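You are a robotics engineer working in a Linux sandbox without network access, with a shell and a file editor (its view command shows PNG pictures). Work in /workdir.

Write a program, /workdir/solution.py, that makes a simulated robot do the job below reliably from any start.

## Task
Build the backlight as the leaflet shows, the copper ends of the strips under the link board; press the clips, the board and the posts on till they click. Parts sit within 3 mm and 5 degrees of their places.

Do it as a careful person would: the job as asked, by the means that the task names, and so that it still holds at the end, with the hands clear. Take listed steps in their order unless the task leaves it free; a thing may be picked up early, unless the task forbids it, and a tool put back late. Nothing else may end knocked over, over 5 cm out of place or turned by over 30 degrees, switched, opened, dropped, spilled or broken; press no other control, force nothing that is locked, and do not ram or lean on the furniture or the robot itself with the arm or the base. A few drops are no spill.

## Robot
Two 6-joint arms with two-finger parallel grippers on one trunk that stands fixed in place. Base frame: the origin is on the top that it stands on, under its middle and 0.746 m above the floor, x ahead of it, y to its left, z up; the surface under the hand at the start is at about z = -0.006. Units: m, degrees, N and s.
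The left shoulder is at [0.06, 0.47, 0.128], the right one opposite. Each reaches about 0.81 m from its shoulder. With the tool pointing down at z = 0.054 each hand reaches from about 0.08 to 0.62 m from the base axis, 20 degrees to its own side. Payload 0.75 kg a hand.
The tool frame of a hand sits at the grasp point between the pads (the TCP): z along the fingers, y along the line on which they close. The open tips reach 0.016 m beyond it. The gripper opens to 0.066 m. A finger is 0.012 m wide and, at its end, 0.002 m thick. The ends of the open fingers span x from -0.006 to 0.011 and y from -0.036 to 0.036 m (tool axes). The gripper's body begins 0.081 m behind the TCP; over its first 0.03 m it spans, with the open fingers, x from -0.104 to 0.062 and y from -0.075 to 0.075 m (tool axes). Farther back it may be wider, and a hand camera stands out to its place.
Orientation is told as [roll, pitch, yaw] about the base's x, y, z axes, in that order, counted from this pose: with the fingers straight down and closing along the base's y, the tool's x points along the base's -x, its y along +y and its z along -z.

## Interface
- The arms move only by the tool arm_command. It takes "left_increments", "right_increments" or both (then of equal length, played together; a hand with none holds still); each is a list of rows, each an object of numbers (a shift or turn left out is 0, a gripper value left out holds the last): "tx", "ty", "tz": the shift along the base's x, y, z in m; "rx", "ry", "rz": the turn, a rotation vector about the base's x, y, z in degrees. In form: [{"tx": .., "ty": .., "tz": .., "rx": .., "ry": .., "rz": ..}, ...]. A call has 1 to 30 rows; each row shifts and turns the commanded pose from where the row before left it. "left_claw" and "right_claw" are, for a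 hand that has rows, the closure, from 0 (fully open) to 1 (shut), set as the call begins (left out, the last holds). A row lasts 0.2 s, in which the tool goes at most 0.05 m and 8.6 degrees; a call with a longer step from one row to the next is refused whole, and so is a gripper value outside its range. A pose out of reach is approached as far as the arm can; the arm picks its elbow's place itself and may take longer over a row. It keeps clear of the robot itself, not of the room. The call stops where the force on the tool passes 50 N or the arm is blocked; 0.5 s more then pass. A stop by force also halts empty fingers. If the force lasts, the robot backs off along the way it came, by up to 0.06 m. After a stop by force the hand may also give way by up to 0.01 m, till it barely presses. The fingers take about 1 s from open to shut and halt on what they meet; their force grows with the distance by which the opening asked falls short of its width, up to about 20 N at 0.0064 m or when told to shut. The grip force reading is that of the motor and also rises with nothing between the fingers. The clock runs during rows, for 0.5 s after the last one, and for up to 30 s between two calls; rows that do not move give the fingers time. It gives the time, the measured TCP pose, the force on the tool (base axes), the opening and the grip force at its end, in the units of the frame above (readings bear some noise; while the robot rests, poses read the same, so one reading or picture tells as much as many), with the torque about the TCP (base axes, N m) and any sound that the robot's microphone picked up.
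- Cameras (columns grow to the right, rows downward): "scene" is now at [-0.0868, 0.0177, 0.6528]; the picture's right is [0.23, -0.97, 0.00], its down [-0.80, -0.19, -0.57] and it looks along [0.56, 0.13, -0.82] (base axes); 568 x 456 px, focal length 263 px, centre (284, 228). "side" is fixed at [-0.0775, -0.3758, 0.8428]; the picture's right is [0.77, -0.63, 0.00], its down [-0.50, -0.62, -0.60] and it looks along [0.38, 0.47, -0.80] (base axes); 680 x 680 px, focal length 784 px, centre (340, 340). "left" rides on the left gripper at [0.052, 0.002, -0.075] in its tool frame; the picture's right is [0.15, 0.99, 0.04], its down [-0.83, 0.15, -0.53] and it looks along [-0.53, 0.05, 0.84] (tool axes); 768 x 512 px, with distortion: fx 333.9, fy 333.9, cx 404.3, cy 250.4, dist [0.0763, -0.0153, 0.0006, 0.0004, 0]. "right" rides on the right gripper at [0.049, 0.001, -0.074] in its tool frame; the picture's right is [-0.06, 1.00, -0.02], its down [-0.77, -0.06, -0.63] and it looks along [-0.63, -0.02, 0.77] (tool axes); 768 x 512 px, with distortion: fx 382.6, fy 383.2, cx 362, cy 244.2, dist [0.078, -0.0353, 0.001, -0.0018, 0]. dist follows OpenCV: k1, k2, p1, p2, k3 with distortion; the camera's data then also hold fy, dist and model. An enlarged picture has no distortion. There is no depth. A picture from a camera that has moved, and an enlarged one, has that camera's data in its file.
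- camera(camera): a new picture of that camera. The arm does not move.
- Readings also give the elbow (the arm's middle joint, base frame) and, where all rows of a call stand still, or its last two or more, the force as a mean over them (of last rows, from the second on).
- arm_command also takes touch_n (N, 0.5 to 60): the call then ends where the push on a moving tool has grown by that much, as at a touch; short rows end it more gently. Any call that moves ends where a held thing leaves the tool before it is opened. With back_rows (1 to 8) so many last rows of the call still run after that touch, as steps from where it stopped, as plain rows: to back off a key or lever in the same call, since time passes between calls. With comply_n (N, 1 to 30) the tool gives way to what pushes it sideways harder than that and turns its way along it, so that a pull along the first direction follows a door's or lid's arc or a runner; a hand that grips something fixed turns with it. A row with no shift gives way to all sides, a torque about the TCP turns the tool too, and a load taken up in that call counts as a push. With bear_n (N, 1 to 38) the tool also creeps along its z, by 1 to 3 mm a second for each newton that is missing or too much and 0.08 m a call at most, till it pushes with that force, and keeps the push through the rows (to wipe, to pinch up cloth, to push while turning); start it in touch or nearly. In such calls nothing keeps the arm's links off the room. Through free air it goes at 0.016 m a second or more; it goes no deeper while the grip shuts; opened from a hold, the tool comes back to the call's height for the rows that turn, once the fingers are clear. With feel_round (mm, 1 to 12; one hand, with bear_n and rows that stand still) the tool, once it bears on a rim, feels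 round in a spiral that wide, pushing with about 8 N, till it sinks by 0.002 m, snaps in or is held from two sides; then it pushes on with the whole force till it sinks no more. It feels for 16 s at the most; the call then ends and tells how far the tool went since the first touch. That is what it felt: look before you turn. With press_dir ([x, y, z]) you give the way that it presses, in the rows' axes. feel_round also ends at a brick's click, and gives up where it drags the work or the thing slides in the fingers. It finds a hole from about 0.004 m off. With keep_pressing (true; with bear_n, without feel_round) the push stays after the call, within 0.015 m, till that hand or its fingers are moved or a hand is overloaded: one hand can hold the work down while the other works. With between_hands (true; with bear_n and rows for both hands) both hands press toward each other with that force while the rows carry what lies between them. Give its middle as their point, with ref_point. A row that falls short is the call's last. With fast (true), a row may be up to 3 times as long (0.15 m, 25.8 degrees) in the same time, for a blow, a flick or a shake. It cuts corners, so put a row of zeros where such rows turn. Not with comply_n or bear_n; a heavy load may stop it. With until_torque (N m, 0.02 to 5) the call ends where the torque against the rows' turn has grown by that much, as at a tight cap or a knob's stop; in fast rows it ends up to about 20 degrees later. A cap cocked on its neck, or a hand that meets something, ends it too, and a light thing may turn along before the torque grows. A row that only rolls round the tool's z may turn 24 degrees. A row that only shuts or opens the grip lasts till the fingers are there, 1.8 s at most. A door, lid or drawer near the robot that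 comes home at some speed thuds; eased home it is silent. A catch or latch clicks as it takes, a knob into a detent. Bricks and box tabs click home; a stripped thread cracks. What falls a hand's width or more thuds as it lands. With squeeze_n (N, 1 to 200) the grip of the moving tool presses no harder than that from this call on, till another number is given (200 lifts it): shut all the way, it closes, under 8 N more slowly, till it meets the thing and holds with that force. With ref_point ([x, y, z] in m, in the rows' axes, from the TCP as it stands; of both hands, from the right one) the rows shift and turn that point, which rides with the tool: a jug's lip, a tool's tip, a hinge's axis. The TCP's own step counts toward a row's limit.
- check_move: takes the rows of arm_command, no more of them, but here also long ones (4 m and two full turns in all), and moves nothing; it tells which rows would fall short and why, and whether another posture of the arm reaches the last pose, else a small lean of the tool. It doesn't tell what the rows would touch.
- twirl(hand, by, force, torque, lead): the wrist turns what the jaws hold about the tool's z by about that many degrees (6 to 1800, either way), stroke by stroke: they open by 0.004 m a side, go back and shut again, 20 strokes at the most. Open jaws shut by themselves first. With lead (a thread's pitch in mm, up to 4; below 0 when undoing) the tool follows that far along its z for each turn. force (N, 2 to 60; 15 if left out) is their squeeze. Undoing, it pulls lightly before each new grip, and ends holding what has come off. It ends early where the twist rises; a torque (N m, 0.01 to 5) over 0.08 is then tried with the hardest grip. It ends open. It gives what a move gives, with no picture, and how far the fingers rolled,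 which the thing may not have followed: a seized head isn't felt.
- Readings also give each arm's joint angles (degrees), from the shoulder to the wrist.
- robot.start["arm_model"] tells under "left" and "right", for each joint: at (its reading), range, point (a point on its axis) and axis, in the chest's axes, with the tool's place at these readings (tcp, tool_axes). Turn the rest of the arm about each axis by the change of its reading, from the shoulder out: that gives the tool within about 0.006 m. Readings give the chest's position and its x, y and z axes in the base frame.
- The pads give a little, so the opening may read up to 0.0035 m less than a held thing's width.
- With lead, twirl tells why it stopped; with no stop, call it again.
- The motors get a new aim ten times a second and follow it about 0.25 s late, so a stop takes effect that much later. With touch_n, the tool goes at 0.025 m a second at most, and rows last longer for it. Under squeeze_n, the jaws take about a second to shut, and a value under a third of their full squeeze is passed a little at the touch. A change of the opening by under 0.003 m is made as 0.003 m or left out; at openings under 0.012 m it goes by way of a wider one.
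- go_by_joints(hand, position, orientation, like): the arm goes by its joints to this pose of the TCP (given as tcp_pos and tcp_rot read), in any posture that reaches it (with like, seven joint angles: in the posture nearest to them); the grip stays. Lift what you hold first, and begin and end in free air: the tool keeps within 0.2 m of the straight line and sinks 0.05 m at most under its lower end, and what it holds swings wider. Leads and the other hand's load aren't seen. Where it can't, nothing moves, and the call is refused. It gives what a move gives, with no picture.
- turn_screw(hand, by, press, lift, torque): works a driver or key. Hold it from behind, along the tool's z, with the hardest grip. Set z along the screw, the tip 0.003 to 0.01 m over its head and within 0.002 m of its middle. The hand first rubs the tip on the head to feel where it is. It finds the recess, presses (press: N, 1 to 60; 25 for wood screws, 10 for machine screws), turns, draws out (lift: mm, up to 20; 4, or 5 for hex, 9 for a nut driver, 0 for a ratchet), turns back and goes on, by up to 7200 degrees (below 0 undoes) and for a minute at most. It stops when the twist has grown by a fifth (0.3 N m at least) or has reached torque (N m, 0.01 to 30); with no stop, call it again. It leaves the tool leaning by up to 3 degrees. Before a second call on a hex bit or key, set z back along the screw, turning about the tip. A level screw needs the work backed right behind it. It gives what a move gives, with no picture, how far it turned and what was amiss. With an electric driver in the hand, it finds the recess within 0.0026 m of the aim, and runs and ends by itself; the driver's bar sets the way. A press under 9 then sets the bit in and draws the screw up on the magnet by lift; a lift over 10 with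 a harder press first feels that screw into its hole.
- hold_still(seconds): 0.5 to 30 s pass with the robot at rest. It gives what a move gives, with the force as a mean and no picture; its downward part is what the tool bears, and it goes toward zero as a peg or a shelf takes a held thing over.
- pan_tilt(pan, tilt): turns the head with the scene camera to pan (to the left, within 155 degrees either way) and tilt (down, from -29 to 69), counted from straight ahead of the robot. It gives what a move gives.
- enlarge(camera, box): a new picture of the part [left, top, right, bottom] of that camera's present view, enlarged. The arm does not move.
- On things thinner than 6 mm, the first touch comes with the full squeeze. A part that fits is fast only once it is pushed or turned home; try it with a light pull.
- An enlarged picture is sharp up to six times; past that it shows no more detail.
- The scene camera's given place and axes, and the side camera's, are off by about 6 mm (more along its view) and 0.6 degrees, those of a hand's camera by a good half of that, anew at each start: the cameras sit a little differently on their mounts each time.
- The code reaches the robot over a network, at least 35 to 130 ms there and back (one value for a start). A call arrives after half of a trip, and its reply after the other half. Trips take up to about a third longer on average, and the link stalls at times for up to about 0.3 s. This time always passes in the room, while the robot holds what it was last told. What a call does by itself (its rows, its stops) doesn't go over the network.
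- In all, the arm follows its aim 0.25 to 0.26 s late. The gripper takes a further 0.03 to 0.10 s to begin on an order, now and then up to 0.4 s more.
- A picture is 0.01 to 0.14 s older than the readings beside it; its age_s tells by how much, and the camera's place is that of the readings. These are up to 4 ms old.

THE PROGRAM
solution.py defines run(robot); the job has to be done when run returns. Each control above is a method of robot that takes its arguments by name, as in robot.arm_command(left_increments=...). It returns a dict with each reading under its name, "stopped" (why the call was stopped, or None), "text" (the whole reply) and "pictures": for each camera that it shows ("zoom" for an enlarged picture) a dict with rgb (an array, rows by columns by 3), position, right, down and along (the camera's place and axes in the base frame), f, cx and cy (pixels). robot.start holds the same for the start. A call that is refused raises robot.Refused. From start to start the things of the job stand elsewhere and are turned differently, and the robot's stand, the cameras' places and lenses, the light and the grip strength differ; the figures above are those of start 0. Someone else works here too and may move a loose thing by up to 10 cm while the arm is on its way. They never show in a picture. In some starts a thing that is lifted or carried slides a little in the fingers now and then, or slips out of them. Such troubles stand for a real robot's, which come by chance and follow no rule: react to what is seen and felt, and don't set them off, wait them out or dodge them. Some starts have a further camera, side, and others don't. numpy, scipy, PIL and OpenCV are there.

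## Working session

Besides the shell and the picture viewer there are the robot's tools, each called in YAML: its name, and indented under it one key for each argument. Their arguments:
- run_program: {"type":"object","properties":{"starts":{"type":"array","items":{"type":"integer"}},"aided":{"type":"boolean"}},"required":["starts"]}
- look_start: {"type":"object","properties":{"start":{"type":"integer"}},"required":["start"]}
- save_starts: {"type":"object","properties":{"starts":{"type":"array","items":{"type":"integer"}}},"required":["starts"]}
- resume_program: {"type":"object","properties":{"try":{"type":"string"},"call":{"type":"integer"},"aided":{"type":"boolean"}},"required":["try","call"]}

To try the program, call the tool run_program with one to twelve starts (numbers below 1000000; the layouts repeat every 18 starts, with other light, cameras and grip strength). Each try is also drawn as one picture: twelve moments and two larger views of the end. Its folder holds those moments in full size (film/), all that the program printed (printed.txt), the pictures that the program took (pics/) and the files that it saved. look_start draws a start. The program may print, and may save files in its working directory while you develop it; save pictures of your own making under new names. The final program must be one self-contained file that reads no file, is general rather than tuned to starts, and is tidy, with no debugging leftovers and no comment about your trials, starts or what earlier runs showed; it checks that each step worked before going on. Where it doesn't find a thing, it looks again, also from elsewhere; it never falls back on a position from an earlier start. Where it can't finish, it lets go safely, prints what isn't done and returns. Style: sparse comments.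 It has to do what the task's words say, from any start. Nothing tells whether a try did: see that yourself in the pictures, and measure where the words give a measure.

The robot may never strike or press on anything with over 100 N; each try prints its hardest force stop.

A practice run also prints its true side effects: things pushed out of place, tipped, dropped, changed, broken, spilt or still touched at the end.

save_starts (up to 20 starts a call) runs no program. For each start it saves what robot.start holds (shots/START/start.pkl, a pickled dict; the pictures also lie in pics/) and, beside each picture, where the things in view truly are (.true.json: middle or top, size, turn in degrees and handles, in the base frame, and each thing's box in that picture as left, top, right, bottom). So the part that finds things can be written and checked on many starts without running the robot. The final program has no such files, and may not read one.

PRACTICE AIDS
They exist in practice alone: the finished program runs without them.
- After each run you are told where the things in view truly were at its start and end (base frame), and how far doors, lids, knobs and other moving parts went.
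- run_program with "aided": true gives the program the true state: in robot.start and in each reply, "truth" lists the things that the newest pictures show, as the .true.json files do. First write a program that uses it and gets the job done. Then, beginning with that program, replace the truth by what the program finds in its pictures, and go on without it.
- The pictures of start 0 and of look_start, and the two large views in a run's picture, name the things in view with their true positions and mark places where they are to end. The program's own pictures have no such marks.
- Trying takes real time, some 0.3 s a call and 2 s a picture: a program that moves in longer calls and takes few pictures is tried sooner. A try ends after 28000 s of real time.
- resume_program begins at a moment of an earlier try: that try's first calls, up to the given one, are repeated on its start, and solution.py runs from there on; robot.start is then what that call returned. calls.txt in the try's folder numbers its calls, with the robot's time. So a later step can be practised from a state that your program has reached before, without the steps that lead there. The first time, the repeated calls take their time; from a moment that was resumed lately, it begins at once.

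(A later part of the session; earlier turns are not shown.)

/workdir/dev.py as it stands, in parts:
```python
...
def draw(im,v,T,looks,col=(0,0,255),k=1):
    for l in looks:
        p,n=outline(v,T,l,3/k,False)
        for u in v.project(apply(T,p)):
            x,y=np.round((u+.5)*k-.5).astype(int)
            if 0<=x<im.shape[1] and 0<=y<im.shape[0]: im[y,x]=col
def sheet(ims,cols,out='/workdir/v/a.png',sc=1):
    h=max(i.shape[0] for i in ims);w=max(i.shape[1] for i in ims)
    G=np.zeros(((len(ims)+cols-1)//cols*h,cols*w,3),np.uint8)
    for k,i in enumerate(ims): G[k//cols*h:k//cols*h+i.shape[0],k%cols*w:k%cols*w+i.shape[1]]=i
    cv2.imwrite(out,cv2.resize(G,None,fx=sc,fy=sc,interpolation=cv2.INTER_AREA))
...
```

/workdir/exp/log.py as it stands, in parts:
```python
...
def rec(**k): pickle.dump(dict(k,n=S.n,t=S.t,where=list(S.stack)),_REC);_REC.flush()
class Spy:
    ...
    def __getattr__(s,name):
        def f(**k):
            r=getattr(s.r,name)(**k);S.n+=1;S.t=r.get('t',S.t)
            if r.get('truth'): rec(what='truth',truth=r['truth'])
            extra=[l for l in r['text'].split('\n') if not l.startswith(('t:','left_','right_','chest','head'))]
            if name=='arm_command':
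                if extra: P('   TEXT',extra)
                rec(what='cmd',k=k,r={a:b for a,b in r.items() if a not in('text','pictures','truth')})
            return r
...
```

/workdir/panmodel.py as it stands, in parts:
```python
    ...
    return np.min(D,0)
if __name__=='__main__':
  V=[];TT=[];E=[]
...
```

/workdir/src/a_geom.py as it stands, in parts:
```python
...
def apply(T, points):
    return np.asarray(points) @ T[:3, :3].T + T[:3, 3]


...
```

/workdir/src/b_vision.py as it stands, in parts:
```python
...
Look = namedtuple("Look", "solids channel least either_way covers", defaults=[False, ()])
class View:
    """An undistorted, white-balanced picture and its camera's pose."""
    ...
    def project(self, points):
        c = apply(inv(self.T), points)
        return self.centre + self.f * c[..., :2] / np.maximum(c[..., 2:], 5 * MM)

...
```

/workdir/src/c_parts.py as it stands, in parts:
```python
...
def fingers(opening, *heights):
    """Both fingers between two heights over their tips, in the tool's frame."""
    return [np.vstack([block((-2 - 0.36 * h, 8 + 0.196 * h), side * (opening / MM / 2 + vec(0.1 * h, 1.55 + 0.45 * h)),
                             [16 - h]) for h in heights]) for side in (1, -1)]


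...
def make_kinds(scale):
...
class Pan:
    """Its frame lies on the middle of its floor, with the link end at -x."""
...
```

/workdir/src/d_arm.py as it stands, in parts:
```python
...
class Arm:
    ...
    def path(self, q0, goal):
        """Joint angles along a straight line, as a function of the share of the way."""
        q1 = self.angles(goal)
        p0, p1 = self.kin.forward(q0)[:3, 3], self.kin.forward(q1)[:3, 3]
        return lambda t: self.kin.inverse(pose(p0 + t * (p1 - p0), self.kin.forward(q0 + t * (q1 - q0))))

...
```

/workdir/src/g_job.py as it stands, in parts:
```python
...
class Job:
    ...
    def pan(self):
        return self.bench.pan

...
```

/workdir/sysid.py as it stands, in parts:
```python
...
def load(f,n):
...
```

```bash
cd /workdir && cat runs/010_start3/log.txt | cut -c1-200 | grep -v "marks" | head -260
```

```text
   3   1    TEXT ["left joints allow a turn about the tool's z of: [160.0, -190.0]"]
   6   2    TEXT ["right joints allow a turn about the tool's z of: [180.0, -160.0]"]
  12   7    TEXT ["left joints allow a turn about the tool's z of: [170.0, -170.0]"]
  12   8    outline x 0.99 tool axes [1.8 -1.2 -0.7][-0.0 0.2 0.3]
  12   9    learn left [0.1 -0.1 -0.0 -3.1 -1.0 -0.1] [-1.5 6.1 -9.1 0.1 0.0 0.1] res [-0.0 0.0 -0.0][-0.1 -0.0 0.0]
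  15  10    TEXT ["left joints allow a turn about the tool's z of: [130.0, -210.0]"]
  17  11    TEXT ["left joints allow a turn about the tool's z of: [130.0, -210.0]"]
  17  11    settled 1 [0.2 -0.9 -1.9][-0.4 0.4 -0.2]
  19  12    TEXT ["left joints allow a turn about the tool's z of: [130.0, -210.0]"]
  20  13    TEXT ["left joints allow a turn about the tool's z of: [130.0, -210.0]"]
  22  15    TEXT ["left joints allow a turn about the tool's z of: [130.0, -210.0]"]
  25  16    TEXT ["left joints allow a turn about the tool's z of: [170.0, -170.0]"]
  25  17    learn left [0.1 -0.0 -0.0 -2.7 -1.1 -0.3] [-2.0 5.9 -11.0 0.1 0.0 0.2] res [-0.0 0.0 -0.0][-0.1 -0.0 0.0]
  29  18    TEXT ["left joints allow a turn about the tool's z of: [230.0, -110.0]"]
  29  19    learn left [0.8 -0.1 -0.0 -3.2 -1.3 0.6] [-5.0 5.0 -11.8 -0.2 -0.6 -0.1] res [0.2 0.1 0.2][-0.1 0.1 0.0]
  33  20    TEXT ["left joints allow a turn about the tool's z of: [270.0, -70.0]"]
  33  21    learn left [1.2 -0.3 0.5 -3.3 -1.2 1.0] [-5.5 2.1 -10.0 -0.9 -0.6 0.9] res [0.3 0.3 -0.3][0.1 -0.1 -0.0]
  39  22    TEXT ["left joints allow a turn about the tool's z of: [90.0, -250.0]"]
  39  23    learn left [1.2 -0.4 0.6 -3.3 -1.1 1.0] [-5.3 1.1 -10.4 -1.1 -0.3 0.6] res [-0.1 -0.2 0.1][0.1 0.0 -0.0]
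  42  24    TEXT ["left joints allow a turn about the tool's z of: [110.0, -230.0]"]
  42  25    learn left [1.2 -0.4 0.5 -3.2 -1.0 0.9] [-5.6 0.9 -11.2 -1.1 -0.4 0.3] res [-0.3 0.0 -0.1][0.5 -0.3 0.0]
  46  26    TEXT ["left joints allow a turn about the tool's z of: [170.0, -170.0]"]
  46  27    learn left [1.2 -0.5 0.5 -3.2 -1.0 1.0] [-5.7 0.7 -11.4 -1.2 -0.4 0.4] res [-0.0 -0.4 -0.2][-0.1 -0.0 -0.1]
  49  28    TEXT ["left joints allow a turn about the tool's z of: [160.0, -180.0]"]
  54  29    TEXT ["right joints allow a turn about the tool's z of: [170.0, -170.0]"]
  54  30    outline x 0.99 tool axes [0.0 -3.3 5.7][0.2 0.0 -0.0]
  55  31    TEXT ["right joints allow a turn about the tool's z of: [170.0, -170.0]"]
  55  32    learn right [0.3 0.5 0.3 -1.8 0.5 -3.4] [0.1 2.8 -7.4 -0.0 0.0 0.1] res [0.0 0.0 -0.0][-0.0 -0.0 0.0]
  59  33    TEXT ["right joints allow a turn about the tool's z of: [240.0, -110.0]"]
  59  34    learn right [0.3 0.4 0.2 -1.5 0.7 -3.4] [1.5 2.5 -9.2 -0.0 0.1 0.2] res [0.3 -0.0 -0.6][-0.0 0.0 -0.0]
  63  35    TEXT ["right joints allow a turn about the tool's z of: [250.0, -90.0]"]
  63  36    learn right [0.6 0.0 0.4 -1.6 0.8 -3.2] [3.2 1.9 -9.2 -0.9 -0.7 2.1] res [-0.4 0.3 0.2][-0.2 -0.2 0.0]
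  69  37    TEXT ["right joints allow a turn about the tool's z of: [90.0, -250.0]"]
  69  38    learn right [0.6 0.1 0.4 -1.8 0.6 -3.2] [1.5 1.9 -8.5 -0.6 -0.9 2.5] res [-0.4 0.0 -1.8][0.0 -0.5 0.0]
  71  39    TEXT ["right joints allow a turn about the tool's z of: [100.0, -240.0]"]
  71  40    learn right [0.6 -0.0 0.5 -1.8 0.7 -3.2] [2.2 2.3 -9.9 -0.5 -0.6 2.2] res [0.4 0.6 0.3][0.1 -0.2 0.0]
  75  41    TEXT ["right joints allow a turn about the tool's z of: [170.0, -170.0]"]
  75  42    learn right [0.6 -0.1 0.5 -1.8 0.7 -3.2] [2.2 2.5 -10.1 -0.4 -0.6 2.2] res [-0.2 0.1 -0.4][-0.1 -0.0 0.0]
  80  43    TEXT ["right joints allow a turn about the tool's z of: [180.0, -160.0]"]
  80  48 SURVEY scale 0.957 [321.5 97.0] s0(362,325)90 s0(361,359)90 s0(356,400)90 b0(267,-315)80 p1(179,-273)85 c0(251,-101)83 c0(303,-119)83 c0(200,-106)83 p0(323,-194)82 c0(249,-271)82 c0(231,-187)
  80  48 MOVE strip 0 left cost 0.4 take [365.0 325.2] lean 0 seat [258.0 95.5] lean 0
  84  49    TEXT ["left joints allow a turn about the tool's z of: [160.0, -180.0]"]
  88  50    TEXT ["left joints allow a turn about the tool's z of: [190.0, -150.0]"]
  88  51    search strip 0.82 [1.0 6.0 0.0][0.0 0.0 0.0]
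  88  51    outline strip 0.99 tool axes [-1.5 -0.2 1.6][-0.0 -0.1 -0.1]
  89  52    TEXT ["left joints allow a turn about the tool's z of: [190.0, -150.0]"]
  91  53    TEXT ["left joints allow a turn about the tool's z of: [190.0, -150.0]"]
  92  54    TEXT ["left joints allow a turn about the tool's z of: [190.0, -150.0]"]
  92  54    settled 1 [-0.3 0.5 1.2][-0.4 0.2 -0.1]
  94  55    TEXT ["left joints allow a turn about the tool's z of: [190.0, -150.0]"]
  95  56    TEXT ["left joints allow a turn about the tool's z of: [190.0, -150.0]"]
  95  56    settled 2 [0.4 -0.0 -0.0][-0.1 0.9 0.0]
  96  57    TEXT ["left joints allow a turn about the tool's z of: [190.0, -150.0]"]
  96  57 SETBACK the fingers did not get the strip ['advance', 'pick']
 100  58    TEXT ["left joints allow a turn about the tool's z of: [160.0, -180.0]"]
 100  63 SURVEY scale 0.957 [321.5 97.0] s0(362,325)90 s0(361,359)90 s0(356,400)89 b0(267,-315)80 p1(179,-273)85 c0(251,-101)83 c0(200,-106)83 c0(303,-119)83 c0(249,-271)81 p0(323,-194)81 c0(231,-187)
 100  63 MOVE strip 0 left cost 0.4 take [365.0 325.2] lean 0 seat [257.9 95.5] lean 0
 105  64    TEXT ["left joints allow a turn about the tool's z of: [160.0, -180.0]"]
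 108  65    TEXT ["left joints allow a turn about the tool's z of: [190.0, -150.0]"]
 108  66    search strip 0.82 [-1.0 6.0 0.0][0.0 0.0 0.0]
 108  66    outline strip 0.99 tool axes [-3.2 0.2 1.7][-0.0 -0.1 -0.1]
 110  67    TEXT ["left joints allow a turn about the tool's z of: [190.0, -150.0]"]
 112  68    TEXT ["left joints allow a turn about the tool's z of: [190.0, -150.0]"]
 113  69    TEXT ["left joints allow a turn about the tool's z of: [190.0, -150.0]"]
 113  69    settled 1 [0.6 -0.6 1.7][-0.5 0.1 0.1]
 114  70    TEXT ["left joints allow a turn about the tool's z of: [190.0, -150.0]"]
 114  70    settled 1 [0.5 0.3 -0.2][0.2 1.4 -0.1]
 116  71    TEXT ["left joints allow a turn about the tool's z of: [190.0, -150.0]"]
 116  71 SETBACK the fingers did not get the strip ['advance', 'pick']
 119  72    TEXT ["left joints allow a turn about the tool's z of: [160.0, -180.0]"]
 119  77 SURVEY scale 0.957 [321.5 97.0] s0(362,320)90 s0(361,359)90 s0(356,400)89 b0(267,-315)80 p1(179,-273)86 c0(303,-119)83 c0(251,-102)83 c0(200,-106)82 c0(231,-187)82 p0(323,-194)82 c0(249,-271)
 119  77 MOVE strip 0 left cost 0.4 take [365.6 319.9] lean 0 seat [258.0 95.5] lean 0
 124  78    TEXT ["left joints allow a turn about the tool's z of: [160.0, -180.0]"]
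 128  79    TEXT ["left joints allow a turn about the tool's z of: [200.0, -150.0]"]
 128  80    search strip 0.81 [-1.0 5.0 0.0][0.0 0.0 0.0]
 128  80    outline strip 0.99 tool axes [-3.0 0.3 1.8][-0.0 -0.1 -0.2]
 129  81    TEXT ["left joints allow a turn about the tool's z of: [200.0, -150.0]"]
 131  82    TEXT ["left joints allow a turn about the tool's z of: [190.0, -150.0]"]
 132  83    TEXT ["left joints allow a turn about the tool's z of: [190.0, -150.0]"]
 132  83    settled 1 [0.5 0.4 0.4][-0.6 -0.3 0.1]
 134  84    TEXT ["left joints allow a turn about the tool's z of: [190.0, -150.0]"]
 135  85    TEXT ["left joints allow a turn about the tool's z of: [200.0, -150.0]"]
 135  85    settled 2 [-0.5 0.1 0.6][-0.2 1.1 0.1]
 136  86    TEXT ["left joints allow a turn about the tool's z of: [200.0, -150.0]"]
 136  86 SETBACK the fingers did not get the strip ['advance', 'pick']
 140  87    TEXT ["left joints allow a turn about the tool's z of: [160.0, -180.0]"]
 140  92 SURVEY scale 0.957 [321.5 97.0] s0(362,319)90 s0(356,400)90 s0(362,360)89 b0(267,-315)81 p1(179,-273)85 c0(251,-101)83 c0(303,-119)83 c0(200,-106)82 p0(323,-194)82 c0(231,-187)82 c0(249,-271)
 140  92 MOVE clip 0 left cost 2.6 take [247.4 -96.8] lean 15 seat [257.9 162.9] lean 15
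 145  93    TEXT ["left joints allow a turn about the tool's z of: [160.0, -180.0]"]
 152  94    TEXT ["left joints allow a turn about the tool's z of: [50.0, -300.0]"]
 154  95    TEXT ["left joints allow a turn about the tool's z of: [20.0, -320.0]"]
 154  96    search clip 0.81 [4.0 -3.0 0.0][0.0 0.0 0.0]
 154  96    outline clip 1.00 tool axes [-1.3 -0.1 3.9][-0.0 -0.0 -0.0]
 156  97    TEXT ["left joints allow a turn about the tool's z of: [20.0, -320.0]"]
 157  98    TEXT ["left joints allow a turn about the tool's z of: [20.0, -320.0]"]
 157  98    settled 1 [0.2 -0.3 -0.4][-0.1 0.7 -0.4]
 159  99    TEXT ["left joints allow a turn about the tool's z of: [20.0, -320.0]"]
 160 100    TEXT ["left joints allow a turn about the tool's z of: [20.0, -320.0]"]
 162 101    TEXT ["left joints allow a turn about the tool's z of: [20.0, -320.0]"]
 163 102    TEXT ["left joints allow a turn about the tool's z of: [20.0, -320.0]"]
 165 103    TEXT ["left joints allow a turn about the tool's z of: [20.0, -320.0]"]
 166 104    TEXT ["left joints allow a turn about the tool's z of: [20.0, -320.0]"]
 167 105    TEXT ["left joints allow a turn about the tool's z of: [20.0, -320.0]"]
 169 106    TEXT ["left joints allow a turn about the tool's z of: [20.0, -320.0]"]
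 169 106    settled 8 [-0.1 1.0 -1.0][-0.5 0.1 -0.0]
 170 107    TEXT ["left joints allow a turn about the tool's z of: [20.0, -320.0]"]
 170 107   picked True w 12.9
 174 108    TEXT ["left joints allow a turn about the tool's z of: [30.0, -320.0]"]
 176 109    TEXT ["left joints allow a turn about the tool's z of: [30.0, -320.0]"]
 176 109    settled 1 [0.0 -0.5 1.3][-0.1 0.3 0.2]
 176 110    search clip 0.62 [1.0 0.0 0.0][0.0 0.0 0.0]
 176 110    outline clip 1.00 tool axes [-0.1 -0.0 1.0][-0.0 -0.8 -0.0]
 177 111    TEXT ["left joints allow a turn about the tool's z of: [30.0, -320.0]"]
 177 111    settled 1 [0.1 -0.1 -0.0][-0.2 -0.4 0.0]
 177 111    over [0.1 -0.1 8.7][-0.2 -0.4 0.0] F [-2.7 3.3 0.6] w12.9 lead [0.4 0.7 -0.6 -0.2 0.2 0.5] clicks 0
 179 113    TEXT ["left joints allow a turn about the tool's z of: [30.0, -320.0]"]
 179 113    down [0.4 0.0 5.2][0.1 -0.3 -0.0] F [-3.3 4.3 6.2] w12.9 lead [0.2 0.8 -0.5 -0.0 0.0 -0.1] clicks 0
 180 114    TEXT ["left joints allow a turn about the tool's z of: [30.0, -320.0]"]
 180 114    down [-0.1 -0.2 1.0][0.4 0.0 0.2] F [-0.1 3.0 4.0] w12.9 lead [0.1 0.7 -0.2 -0.1 -0.1 0.2] clicks 0
 182 115    TEXT ["left joints allow a turn about the tool's z of: [30.0, -320.0]"]
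 182 115    down [0.2 -0.3 1.0][0.4 -0.1 0.0] F [-2.0 2.5 5.0] w12.9 lead [0.1 0.7 -0.1 0.0 -0.0 0.2] clicks 0
 183 116    TEXT ["left joints allow a turn about the tool's z of: [30.0, -320.0]"]
 183 116    bear 4 [0.2 -0.2 0.9][0.3 -0.2 -0.1] F [0.6 -0.1 9.3] w12.9 lead [0.0 0.9 0.6 -0.1 0.3 -0.0] clicks 0
 184 117    TEXT ["left joints allow a turn about the tool's z of: [30.0, -320.0]"]
 184 117    bear 10 [-0.2 0.1 0.8][0.1 -0.4 -0.2] F [0.0 -1.4 12.1] w12.9 lead [0.1 1.4 0.7 -0.5 0.9 0.2] clicks 0
 186 118    TEXT ["left joints allow a turn about the tool's z of: [30.0, -320.0]"]
 186 118    bear 16 [-0.2 0.5 0.8][0.0 -0.8 -0.6] F [3.6 -5.3 15.6] w12.9 lead [0.1 1.7 1.0 -0.6 1.1 -0.0] clicks 0
 187 119    TEXT ["left joints allow a turn about the tool's z of: [30.0, -320.0]"]
 187 119    bear 22 [-0.2 0.4 0.8][-0.1 -1.1 -0.7] F [3.9 -5.0 15.4] w12.9 lead [0.1 1.9 1.4 -1.0 1.4 0.6] clicks 0
 189 120    TEXT ["left joints allow a turn about the tool's z of: [30.0, -320.0]"]
 189 120    bear 28 [-0.3 0.5 0.6][-0.1 -1.3 -0.6] F [5.4 -7.1 21.6] w12.9 lead [0.1 2.1 1.9 -0.8 1.3 0.3] clicks 0
 190 122    TEXT ["left joints allow a turn about the tool's z of: [30.0, -320.0]"]
 191 123    TEXT ["left joints allow a turn about the tool's z of: [30.0, -320.0]"]
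 193 124    TEXT ["left joints allow a turn about the tool's z of: [30.0, -320.0]"]
 193 125 MOVE clip 0 right cost 5.0 take [306.5 -119.7] lean 0 put [122.3 7.4] lean 0
 195 126    TEXT ["right joints allow a turn about the tool's z of: [180.0, -160.0]"]
 202 127    TEXT ["left joints allow a turn about the tool's z of: [140.0, -200.0]"]
 204 128    TEXT ["left joints allow a turn about the tool's z of: [160.0, -180.0]"]
 209 129    TEXT ["right joints allow a turn about the tool's z of: [110.0, -230.0]"]
 209 130    search clip 0.70 [2.0 -2.0 0.0][0.0 0.0 0.0]
 209 130    outline clip 0.52 tool axes [-4.3 -0.0 7.2][0.0 -0.3 -0.1]
 211 131    TEXT ["right joints allow a turn about the tool's z of: [110.0, -230.0]"]
 212 132    TEXT ["right joints allow a turn about the tool's z of: [110.0, -230.0]"]
 212 132    settled 1 [-0.3 0.4 -1.7][-0.2 -0.3 0.1]
 213 133    TEXT ["right joints allow a turn about the tool's z of: [110.0, -230.0]"]
 213 133    settled 1 [0.8 0.7 0.4][-0.7 -0.2 0.1]
 214 134    TEXT ["right joints allow a turn about the tool's z of: [110.0, -230.0]"]
 214 134   picked True w 12.9
 219 135    TEXT ["right joints allow a turn about the tool's z of: [80.0, -260.0]"]
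 220 136    TEXT ["right joints allow a turn about the tool's z of: [90.0, -260.0]"]
 220 136    settled 1 [0.7 0.3 -1.1][0.1 -0.1 -0.2]
 222 137    TEXT ["right joints allow a turn about the tool's z of: [80.0, -260.0]"]
 223 139    TEXT ["right joints allow a turn about the tool's z of: [80.0, -260.0]"]
 225 140    TEXT ["right joints allow a turn about the tool's z of: [80.0, -260.0]"]
 225 141 MOVE clip 0 left cost 0.0 take [122.3 7.4] lean 0 seat [328.8 155.6] lean 0
 226 142    TEXT ["left joints allow a turn about the tool's z of: [160.0, -180.0]"]
 231 143    TEXT ["right joints allow a turn about the tool's z of: [180.0, -160.0]"]
 236 144    TEXT ["left joints allow a turn about the tool's z of: [260.0, -90.0]"]
 236 145    search clip 0.80 [-1.0 -1.0 0.0][0.0 0.0 0.0]
 236 145    outline clip 0.99 tool axes [-2.6 0.1 5.7][-0.0 -0.4 0.5]
 238 146    TEXT ["left joints allow a turn about the tool's z of: [250.0, -90.0]"]
 238 146    settled 0 [1.0 0.2 -0.2][0.0 0.2 0.5]
 239 147    TEXT ["left joints allow a turn about the tool's z of: [250.0, -90.0]"]
 239 147    settled 1 [-0.2 -0.1 -0.4][0.7 0.5 -0.3]
 240 148    TEXT ["left joints allow a turn about the tool's z of: [250.0, -90.0]"]
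 240 148   picked True w 12.9
 245 149    TEXT ["left joints allow a turn about the tool's z of: [250.0, -100.0]"]
 246 150    TEXT ["left joints allow a turn about the tool's z of: [240.0, -100.0]"]
 247 151    TEXT ["left joints allow a turn about the tool's z of: [240.0, -100.0]"]
 247 151    settled 2 [1.1 -0.0 1.4][-0.2 0.3 0.2]
 247 152    search clip 0.62 [0.0 0.0 0.0][0.0 0.0 0.0]
 247 152    outline clip 1.00 tool axes [-0.7 -0.1 1.3][0.1 -0.6 -0.0]
 249 153    TEXT ["left joints allow a turn about the tool's z of: [240.0, -100.0]"]
 250 154    TEXT ["left joints allow a turn about the tool's z of: [240.0, -100.0]"]
 252 155    TEXT ["left joints allow a turn about the tool's z of: [240.0, -100.0]"]
 253 156    TEXT ["left joints allow a turn about the tool's z of: [240.0, -100.0]"]
 255 157    TEXT ["left joints allow a turn about the tool's z of: [240.0, -100.0]"]
 256 158    TEXT ["left joints allow a turn about the tool's z of: [240.0, -100.0]"]
 257 159    TEXT ["left joints allow a turn about the tool's z of: [240.0, -100.0]"]
 257 159    settled 7 [0.1 -0.1 0.1][-0.2 1.6 -0.0]
 257 159    over [0.1 -0.1 8.8][-0.2 1.6 -0.0] F [-1.1 0.6 -0.6] w12.9 lead [0.0 0.0 -0.0 0.1 -0.0 -0.2] clicks 0
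 259 161    TEXT ["left joints allow a turn about the tool's z of: [240.0, -100.0]"]
 259 161    down [0.2 -1.1 5.0][-0.3 1.8 0.1] F [-0.2 0.1 1.7] w12.9 lead [-0.0 0.7 0.0 0.1 -0.0 -0.1] clicks 0
 260 162    TEXT ["left joints allow a turn about the tool's z of: [240.0, -100.0]"]
 260 162    down [1.2 0.6 -0.4][0.4 2.0 -0.1] F [-0.4 1.8 2.0] w12.9 lead [-0.1 0.6 0.1 -0.0 0.1 0.0] clicks 0
 262 163    TEXT ["left joints allow a turn about the tool's z of: [240.0, -100.0]"]
 262 163    down [1.2 0.7 -0.5][0.2 2.2 0.1] F [2.6 -1.9 -3.0] w12.9 lead [-0.3 -0.7 -0.0 -0.1 0.2 0.2] clicks 0
 263 164    TEXT ["left joints allow a turn about the tool's z of: [240.0, -100.0]"]
 263 164    bear 4 [1.2 0.7 -1.4][0.1 2.2 0.2] F [0.7 -2.3 4.2] w12.9 lead [-0.0 0.9 0.5 0.1 0.2 0.1] clicks 0
 265 165    TEXT ["left joints allow a turn about the tool's z of: [240.0, -100.0]"]
 265 165    bear 10 [1.1 0.7 -1.7][0.1 2.2 0.2] F [2.4 -2.3 11.7] w12.9 lead [0.0 1.2 0.9 0.1 0.0 0.0] clicks 0
 266 166    TEXT ["left joints allow a turn about the tool's z of: [240.0, -100.0]"]
 266 166    bear 16 [1.1 0.8 -1.8][-0.1 2.2 0.4] F [2.3 -1.5 13.6] w12.9 lead [-0.1 1.7 1.1 0.3 0.2 -0.1] clicks 0
 268 167    TEXT ["left joints allow a turn about the tool's z of: [240.0, -100.0]"]
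 268 167    bear 22 [1.0 0.8 -1.8][-0.3 2.2 0.5] F [1.2 -2.6 18.5] w12.9 lead [-0.1 2.0 1.5 0.3 0.0 -0.0] clicks 0
 269 168    TEXT ["left joints allow a turn about the tool's z of: [240.0, -100.0]", 'heard: snap']
 269 168    bear 28 [1.4 0.8 -2.7][-0.5 2.2 0.6] F [3.4 -5.3 19.7] w12.9 lead [-0.1 2.3 1.7 0.3 0.2 -0.1] clicks 0
 271 170    TEXT ["left joints allow a turn about the tool's z of: [240.0, -100.0]"]
 272 171    TEXT ["left joints allow a turn about the tool's z of: [240.0, -100.0]"]
 274 172    TEXT ["left joints allow a turn about the tool's z of: [240.0, -100.0]"]
 274 173 MOVE board 0 right cost 5.1 take [267.8 -312.1] lean 0 put [122.1 8.4] lean 0
 276 174    TEXT ["right joints allow a turn about the tool's z of: [180.0, -160.0]"]
 280 175    TEXT ["left joints allow a turn about the tool's z of: [160.0, -180.0]"]
 285 176    TEXT ["right joints allow a turn about the tool's z of: [210.0, -130.0]"]
 285 177    search board 0.56 [2.0 -8.0 0.0][0.0 0.0 0.0]
 285 177    outline board 0.60 tool axes [-1.6 -0.7 5.1][0.1 0.4 -0.2]
 286 178    TEXT ["right joints allow a turn about the tool's z of: [210.0, -130.0]"]
 288 179    TEXT ["right joints allow a turn about the tool's z of: [210.0, -130.0]"]
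 288 179    settled 0 [0.3 0.5 -0.1][0.1 -0.0 -0.3]
 289 180    TEXT ["right joints allow a turn about the tool's z of: [210.0, -130.0]"]
 289 180    settled 1 [-0.2 -0.4 0.1][-1.1 1.2 0.1]
 290 181    TEXT ["right joints allow a turn about the tool's z of: [210.0, -130.0]"]
 290 181   picked True w 23.9
 295 182    TEXT ["right joints allow a turn about the tool's z of: [110.0, -240.0]"]
 297 183    TEXT ["right joints allow a turn about the tool's z of: [110.0, -240.0]"]
 297 183    settled 1 [-1.2 0.5 -2.5][-0.4 0.1 0.0]
 298 184    TEXT ["right joints allow a turn about the tool's z of: [110.0, -240.0]"]
 299 186    TEXT ["right joints allow a turn about the tool's z of: [110.0, -240.0]"]
 301 187    TEXT ["right joints allow a turn about the tool's z of: [100.0, -240.0]"]
 301 188 MOVE board 0 left cost 0.1 take [122.1 8.4] lean 0 seat [331.7 224.1] lean 0
 303 189    TEXT ["left joints allow a turn about the tool's z of: [160.0, -180.0]"]
 308 190    TEXT ["right joints allow a turn about the tool's z of: [180.0, -160.0]"]
 313 191    TEXT ["left joints allow a turn about the tool's z of: [270.0, -70.0]"]
 313 192    search board 0.67 [-3.0 -1.0 0.0][0.0 0.0 0.0]
 313 192    outline board 0.79 tool axes [-2.4 -0.6 5.4][0.2 0.2 0.5]
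 314 193    TEXT ["left joints allow a turn about the tool's z of: [270.0, -70.0]"]
 316 194    TEXT ["left joints allow a turn about the tool's z of: [270.0, -70.0]"]
 316 194    settled 0 [0.4 0.0 -0.1][-0.2 -0.1 -0.1]
 317 195    TEXT ["left joints allow a turn about the tool's z of: [270.0, -70.0]"]
 317 195    settled 1 [0.7 -0.7 0.7][0.4 0.0 -0.1]
 318 196    TEXT ["left joints allow a turn about the tool's z of: [270.0, -70.0]"]
 318 196   picked True w 23.9
 323 197    TEXT ["left joints allow a turn about the tool's z of: [300.0, -40.0]"]
 324 198    TEXT ["left joints allow a turn about the tool's z of: [300.0, -40.0]"]
 326 199    TEXT ["left joints allow a turn about the tool's z of: [300.0, -40.0]"]
 327 200    TEXT ["left joints allow a turn about the tool's z of: [300.0, -40.0]"]
 327 200    settled 3 [-0.3 0.5 -1.0][0.6 0.6 0.1]
 327 201    search board 0.63 [0.0 0.0 0.0][0.0 0.0 0.0]
 327 201    outline board 0.65 tool axes [0.1 -0.3 0.5][0.6 0.3 -0.1]
 329 202    TEXT ["left joints allow a turn about the tool's z of: [300.0, -40.0]"]
 330 203    TEXT ["left joints allow a turn about the tool's z of: [300.0, -40.0]"]
 332 204    TEXT ["left joints allow a turn about the tool's z of: [300.0, -40.0]"]
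 333 205    TEXT ["left joints allow a turn about the tool's z of: [300.0, -40.0]"]
 335 206    TEXT ["left joints allow a turn about the tool's z of: [300.0, -40.0]"]
 336 207    TEXT ["left joints allow a turn about the tool's z of: [300.0, -40.0]"]
 336 207    settled 6 [-0.1 0.0 -0.1][-0.3 -0.1 -0.1]
 336 207    over [-0.1 0.0 12.0][-0.3 -0.1 -0.1] F [-1.5 -0.1 -1.0] w23.9 lead [0.0 -0.0 0.0 -0.0 0.0 -0.2] clicks 0
 338 209    TEXT ["left joints allow a turn about the tool's z of: [300.0, -40.0]"]
 338 209    down [0.3 0.1 7.6][0.0 0.1 0.1] F [-3.4 2.7 2.6] w23.9 lead [-0.0 0.7 -0.1 0.1 0.0 -0.2] clicks 0
 339 210    TEXT ["left joints allow a turn about the tool's z of: [300.0, -40.0]"]
 339 210    down [1.2 -0.3 7.8][-0.2 0.3 0.2] F [-6.4 5.5 15.5] w23.9 lead [-0.3 1.1 0.4 0.0 -0.4 0.1] clicks 0
 340 211    TEXT ["left joints allow a turn about the tool's z of: [300.0, -40.0]"]
 340 211    down [1.8 -1.2 7.5][-0.2 0.3 0.1] F [-5.7 5.1 19.6] w23.9 lead [-0.1 1.1 0.4 -0.2 -0.1 0.3] clicks 0
 342 212    TEXT ["left joints allow a turn about the tool's z of: [300.0, -40.0]"]
 342 212    bear 4 [1.8 -1.2 7.5][-0.2 0.3 -0.0] F [-5.2 2.6 19.4] w23.9 lead [0.0 0.9 0.7 -0.0 0.0 -0.1] clicks 0
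 343 213    TEXT ["left joints allow a turn about the tool's z of: [300.0, -40.0]"]
 343 213    bear 10 [1.8 -1.3 7.5][-0.2 0.3 -0.0] F [-5.1 2.4 20.3] w23.9 lead [0.0 1.2 1.0 0.0 -0.0 0.0] clicks 0
 345 214    TEXT ["left joints allow a turn about the tool's z of: [300.0, -40.0]"]
 345 214    bear 16 [1.8 -1.3 7.5][-0.2 0.3 -0.0] F [-2.6 1.5 22.1] w23.9 lead [0.0 1.5 1.3 -0.0 -0.0 0.0] clicks 0
 346 215    TEXT ["left joints allow a turn about the tool's z of: [300.0, -40.0]"]
```

```bash
cd /workdir && sed -i "s/('t:','left_','right_','chest','head')/('t:','left_','right_','chest','head pan','left joints','right joints')/" exp/log.py && cat runs/010_start3/log.txt | grep -v "joints allow[^,]*, [^,]*\]\"\]$" | cut -c1-200 | awk '$1>=345' | head -100
```

```text
 345 214    bear 16 [1.8 -1.3 7.5][-0.2 0.3 -0.0] F [-2.6 1.5 22.1] w23.9 lead [0.0 1.5 1.3 -0.0 -0.0 0.0] clicks 0
 346 215    bear 22 [1.8 -1.3 7.5][-0.3 0.3 -0.0] F [-3.7 1.6 27.8] w23.9 lead [-0.0 1.9 1.5 0.1 0.1 -0.1] clicks 0
 348 216    bear 28 [1.8 -1.3 7.5][-0.3 0.3 -0.0] F [-4.5 3.7 30.3] w23.9 lead [0.0 2.2 1.9 0.0 -0.0 0.0] clicks 0
 352 221 MOVE post 1 right cost 10.6 take [174.7 -265.8] lean 32 put [124.2 4.6] lean 38
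 364 225    search post 0.22 [-1.6 12.7 0.0][-0.0 -0.0 -7.0]
 364 225    search post 0.40 [-23.0 1.9 0.0][0.0 0.0 -90.0]
 364 225 SETBACK the post is not where it was seen ['advance', 'pick', 'inspect']
 370 227    marks 11 [-0.5 0.0 -1.2][-0.1 0.1 -0.1]
 370 231 SURVEY scale 0.957 [321.0 97.1] s0(361,319)90 s0(355,399)89 s0(362,359)89 p1(212,-315)85 p1(367,-308)84 p0(324,-195)83 c0(200,-106)82 c0(249,-271)81 c0(231,-187)81 c0(191,-182)80 p1(482,-222)
 370 231 MOVE post 1 right cost 8.7 take [207.8 -307.6] lean 32 put [124.2 4.6] lean 38
 381 234    search post 0.82 [3.0 -3.0 0.0][0.0 0.0 0.0]
 381 234    outline post 0.92 tool axes [-1.3 -0.3 2.6][1.3 0.1 -2.1]
 383 235    settled 0 [-0.7 -0.5 1.0][-0.2 0.1 -0.0]
 385 236    settled 1 [0.2 -0.3 -0.6][0.2 -0.0 0.0]
 386 237   picked True w 12.2
 393 239    settled 1 [-0.8 -1.5 -2.5][-0.5 1.0 0.2]
 397 244 MOVE post 0 left cost 0.0 take [122.3 7.4] lean 0 seat [359.4 153.7] lean 0
 411 249    search post 0.59 [-1.0 -2.0 0.0][0.0 0.0 0.0]
 411 249    search post 0.61 [-6.5 -0.5 -6.7][119.3 -15.7 -119.3]
 411 249    outline post 0.97 tool axes [-0.7 -0.1 2.5][0.1 -0.2 -0.3]
 421 253    settled 3 [0.5 0.5 1.0][0.4 -0.1 -0.2]
 423 254    settled 1 [0.5 -0.1 -0.1][1.1 0.0 0.2]
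 424 255   picked True w 12.2
 434 258    settled 1 [0.2 -1.2 -0.6][-0.0 0.0 -0.0]
 434 259    search post 0.35 [0.0 0.0 0.0][0.0 0.0 0.0]
 434 259    outline post 0.82 tool axes [-0.0 -0.1 0.5][-0.5 -0.4 -0.0]
 434 259    marks 2 [4.2 2.4 -0.9][-0.1 0.2 -1.2]
 445 267    settled 8 [0.9 0.4 0.6][-0.1 0.3 -0.2]
 445 267    over [0.9 0.4 9.3][-0.1 0.3 -0.2] F [-0.4 0.9 -1.5] w12.2 lead [0.0 -0.0 0.1 -0.1 0.1 -0.2] clicks 0
 447 269    down [0.4 -0.6 5.3][-0.2 0.6 0.2] F [-2.5 3.3 1.6] w12.2 lead [0.0 0.8 0.0 -0.0 -0.0 -0.1] clicks 0
 448 270    down [0.5 -0.5 2.0][0.1 0.7 0.1] F [-3.4 3.7 3.3] w12.2 lead [-0.0 0.8 0.1 0.1 -0.1 0.3] clicks 0
 450 271    down [0.5 -0.5 2.0][0.1 0.7 0.0] F [-3.4 2.6 5.4] w12.2 lead [0.0 0.8 0.0 0.0 0.1 0.2] clicks 0
 451 272    bear 4 [0.5 -0.5 2.0][0.1 0.8 -0.1] F [-1.8 1.9 8.3] w12.2 lead [0.0 0.8 0.8 -0.0 -0.1 -0.1] clicks 0
 453 273    bear 10 [0.5 -0.5 1.9][0.1 0.8 -0.1] F [0.4 0.4 10.8] w12.2 lead [0.0 1.3 1.0 0.0 -0.0 0.0] clicks 0
 454 274    bear 16 [0.5 -0.7 1.8][0.1 0.9 -0.1] F [0.8 -2.0 16.2] w12.2 lead [-0.0 1.6 1.4 0.1 -0.2 -0.1] clicks 0
 455 275    bear 22 [0.4 -0.6 1.8][0.1 0.9 -0.1] F [-1.2 0.7 17.4] w12.2 lead [0.0 2.1 1.5 0.1 0.1 0.0] clicks 0
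 457 276    bear 28 [0.3 -0.7 1.8][0.1 0.9 0.0] F [0.0 0.2 22.0] w12.2 lead [0.0 2.4 2.0 0.1 -0.2 0.1] clicks 0
 466 283    marks 10 [-0.9 0.0 -0.7][-0.1 0.1 0.1]
 466 287 SURVEY scale 0.957 [321.0 97.1] s0(361,319)89 s0(355,399)89 s0(361,359)89 p0(324,-195)84 p1(367,-308)84 c0(200,-106)82 c0(230,-187)82 c0(249,-271)81 c0(191,-182)80 p1(482,-222)78 p1(228,-231)
```

```bash
cd /workdir && ls runs/010_start3 runs/010_start3/pics | head -90; sed -n 50,60p runs/010_start3/calls.txt | cut -c1-250
```

```text
runs/010_start3:
calls.txt
film
film.png
log.txt
pics
printed.txt
rec.pkl
solution.py

runs/010_start3/pics:
000_left.json
000_left.png
000_right.json
000_right.png
000_scene.json
000_scene.png
000_side.json
000_side.png
005_scene.json
005_scene.png
006_zoom.json
006_zoom.png
007_zoom.json
007_zoom.png
009_zoom.json
009_zoom.png
010_zoom.json
010_zoom.png
016_zoom.json
016_zoom.png
020_zoom.json
020_zoom.png
023_zoom.json
023_zoom.png
025_zoom.json
025_zoom.png
028_zoom.json
028_zoom.png
030_zoom.json
030_zoom.png
033_zoom.json
033_zoom.png
037_zoom.json
037_zoom.png
039_zoom.json
039_zoom.png
042_zoom.json
042_zoom.png
044_zoom.json
044_zoom.png
047_zoom.json
047_zoom.png
049_zoom.json
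049_zoom.png
052_zoom.json
052_zoom.png
054_zoom.json
054_zoom.png
055_zoom.json
055_zoom.png
056_zoom.json
056_zoom.png
058_zoom.json
058_zoom.png
059_zoom.json
059_zoom.png
063_zoom.json
063_zoom.png
073_zoom.json
073_zoom.png
074_zoom.json
074_zoom.png
075_zoom.json
075_zoom.png
076_zoom.json
076_zoom.png
077_zoom.json
077_zoom.png
081_zoom.json
081_zoom.png
089_zoom.json
089_zoom.png
090_zoom.json
090_zoom.png
091_zoom.json
091_zoom.png
092_zoom.json
092_zoom.png
094_zoom.json
50 88.3 s arm_command
51 88.4 s enlarge
52 89.6 s arm_command
53 91.2 s arm_command
54 92.6 s arm_command
55 94.0 s arm_command
56 95.4 s arm_command
57 96.6 s arm_command
58 100.3 s arm_command
59 100.4 s enlarge
60 100.5 s enlarge
```

```bash
cd /workdir && cat runs/010_start3/pics/063_zoom.json | head -50; cat > show.py <<'EOF'
# show.py RUN START n1 n2 ... [c=cols] [s=scale] [raw]: pictures of these calls with overlays -> v/a.png
from dev import *
import json,os
def records(d):
    f=open(d+'/rec.pkl','rb');R=[]
    while True:
        try: R.append(pickle.load(f))
        except Exception: return R
def pics(d):
    ns=[int(l.split()[0]) for l in open(d+'/calls.txt') if 'enlarge' in l]
    fs=sorted(glob.glob(d+'/pics/*_zoom.png'),key=lambda f:int(os.path.basename(f).split('_')[0]))
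    return dict(zip(ns,fs))
def picture(d,n):
    if os.path.exists(f'{d}/p{n}.pkl'):
        p=pickle.load(open(f'{d}/p{n}.pkl','rb'));p['rgb']=cv2.imdecode(p['rgb'],1);return p
    f=pics(d)[n];p=json.load(open(f[:-3]+'json'));p['rgb']=cv2.imread(f)[...,::-1].copy();return p
def rundir(run,start): return f'/workdir/runs/{int(run):03d}_start{start}'
if __name__=='__main__':
    d=rundir(*sys.argv[1:3]);R=records(d);opt=dict(a.split('=') for a in sys.argv[3:] if '=' in a);ims=[]
    have=sorted({r['n'] for r in R if r['what'] in('look','scene')});ns=[]
    for a in sys.argv[3:]:
        if a[0].isdigit(): lo,hi=(a.split('-')*2)[:2] if '-' in a else (a,a);ns+=[n for n in have if int(lo)<=n<=int(hi)]
    for n in ns:
        p=picture(d,n);im=p['rgb'][...,::-1].copy()
        for r in [r for r in R if r['n']==n and 'raw' not in sys.argv]:
            if r['what'] in('look','scene'):
                v=View(p,r['cam']);pan=Pan(r['scale'],r['pan'])
                for s,f in zip(pan.seats,r['filled']): s.filled=f
                for u in v.project(apply(pan.T,pan.marks)): cv2.drawMarker(im,tuple(int(x) for x in np.clip(u,-9999,9999)),(255,0,0),0,7)
                if r['what']=='look': draw(im,v,r['tool'],[Look(fingers(r['w'],0,25),'dark',0)],(0,200,0))
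            if r['what']=='outline' and r['kind']!='x':
                k=[k for k in make_kinds(r['scale']) if k.name==r['kind']][0];v=View(p,r['cam'])
                draw(im,v,r['T0'],k.looks,(255,150,0));draw(im,v,r['T'],k.looks)
        cv2.putText(im,str(n),(5,25),0,.9,(0,0,255),2);ims.append(im)
    sheet(ims,int(opt.get('c',min(len(ims),2))),sc=float(opt.get('s',1)))
EOF
python3 show.py 10 3 51 96 110 130 145 192; python3 - <<'EOF'
import sys;sys.path.insert(0,'/workdir')
from show import *
R=records(rundir(10,3))
for r in R:
    if r['what']=='cmd' and r['n'] in(52,57,71,86): print(r['n'],r['r']['left_gripper_width'],r['r']['left_grip_force'],r['r']['left_tcp_pos'])
print([r for r in R if r['what']=='cmd' and r['n']==168][0]['r'].keys())
EOF
```

```text
{"position": [0.3132, 0.3256, 0.1309], "right": [-0.0158, 0.9995, 0.0293], "down": [0.7874, -0.0056, 0.6164], "along": [0.6163, 0.0327, -0.7868], "f": 355.3, "cx": 381.1, "cy": 253.2, "age_s": 0.099}52 0.0258 0.1 [0.3654, 0.3284, 0.0592]
57 0.0 25.7 [0.3727, 0.333, 0.0289]
71 0.0 23.3 [0.3726, 0.3329, 0.0288]
86 0.0 23.9 [0.3716, 0.3268, 0.0292]
dict_keys(['stopped', 't', 'left_tcp_pos', 'left_tcp_rot', 'left_ft_force', 'left_torque', 'left_gripper_width', 'left_grip_force', 'left_joint angles', 'left_elbow', 'right_tcp_pos', 'right_tcp_rot', 'right_ft_force', 'right_torque', 'right_gripper_width', 'right_grip_force', 'right_joint angles', 'right_elbow', "left joints allow a turn about the tool's z of", 'chest position', 'chest axes', 'head pan, tilt', 'heard'])
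```

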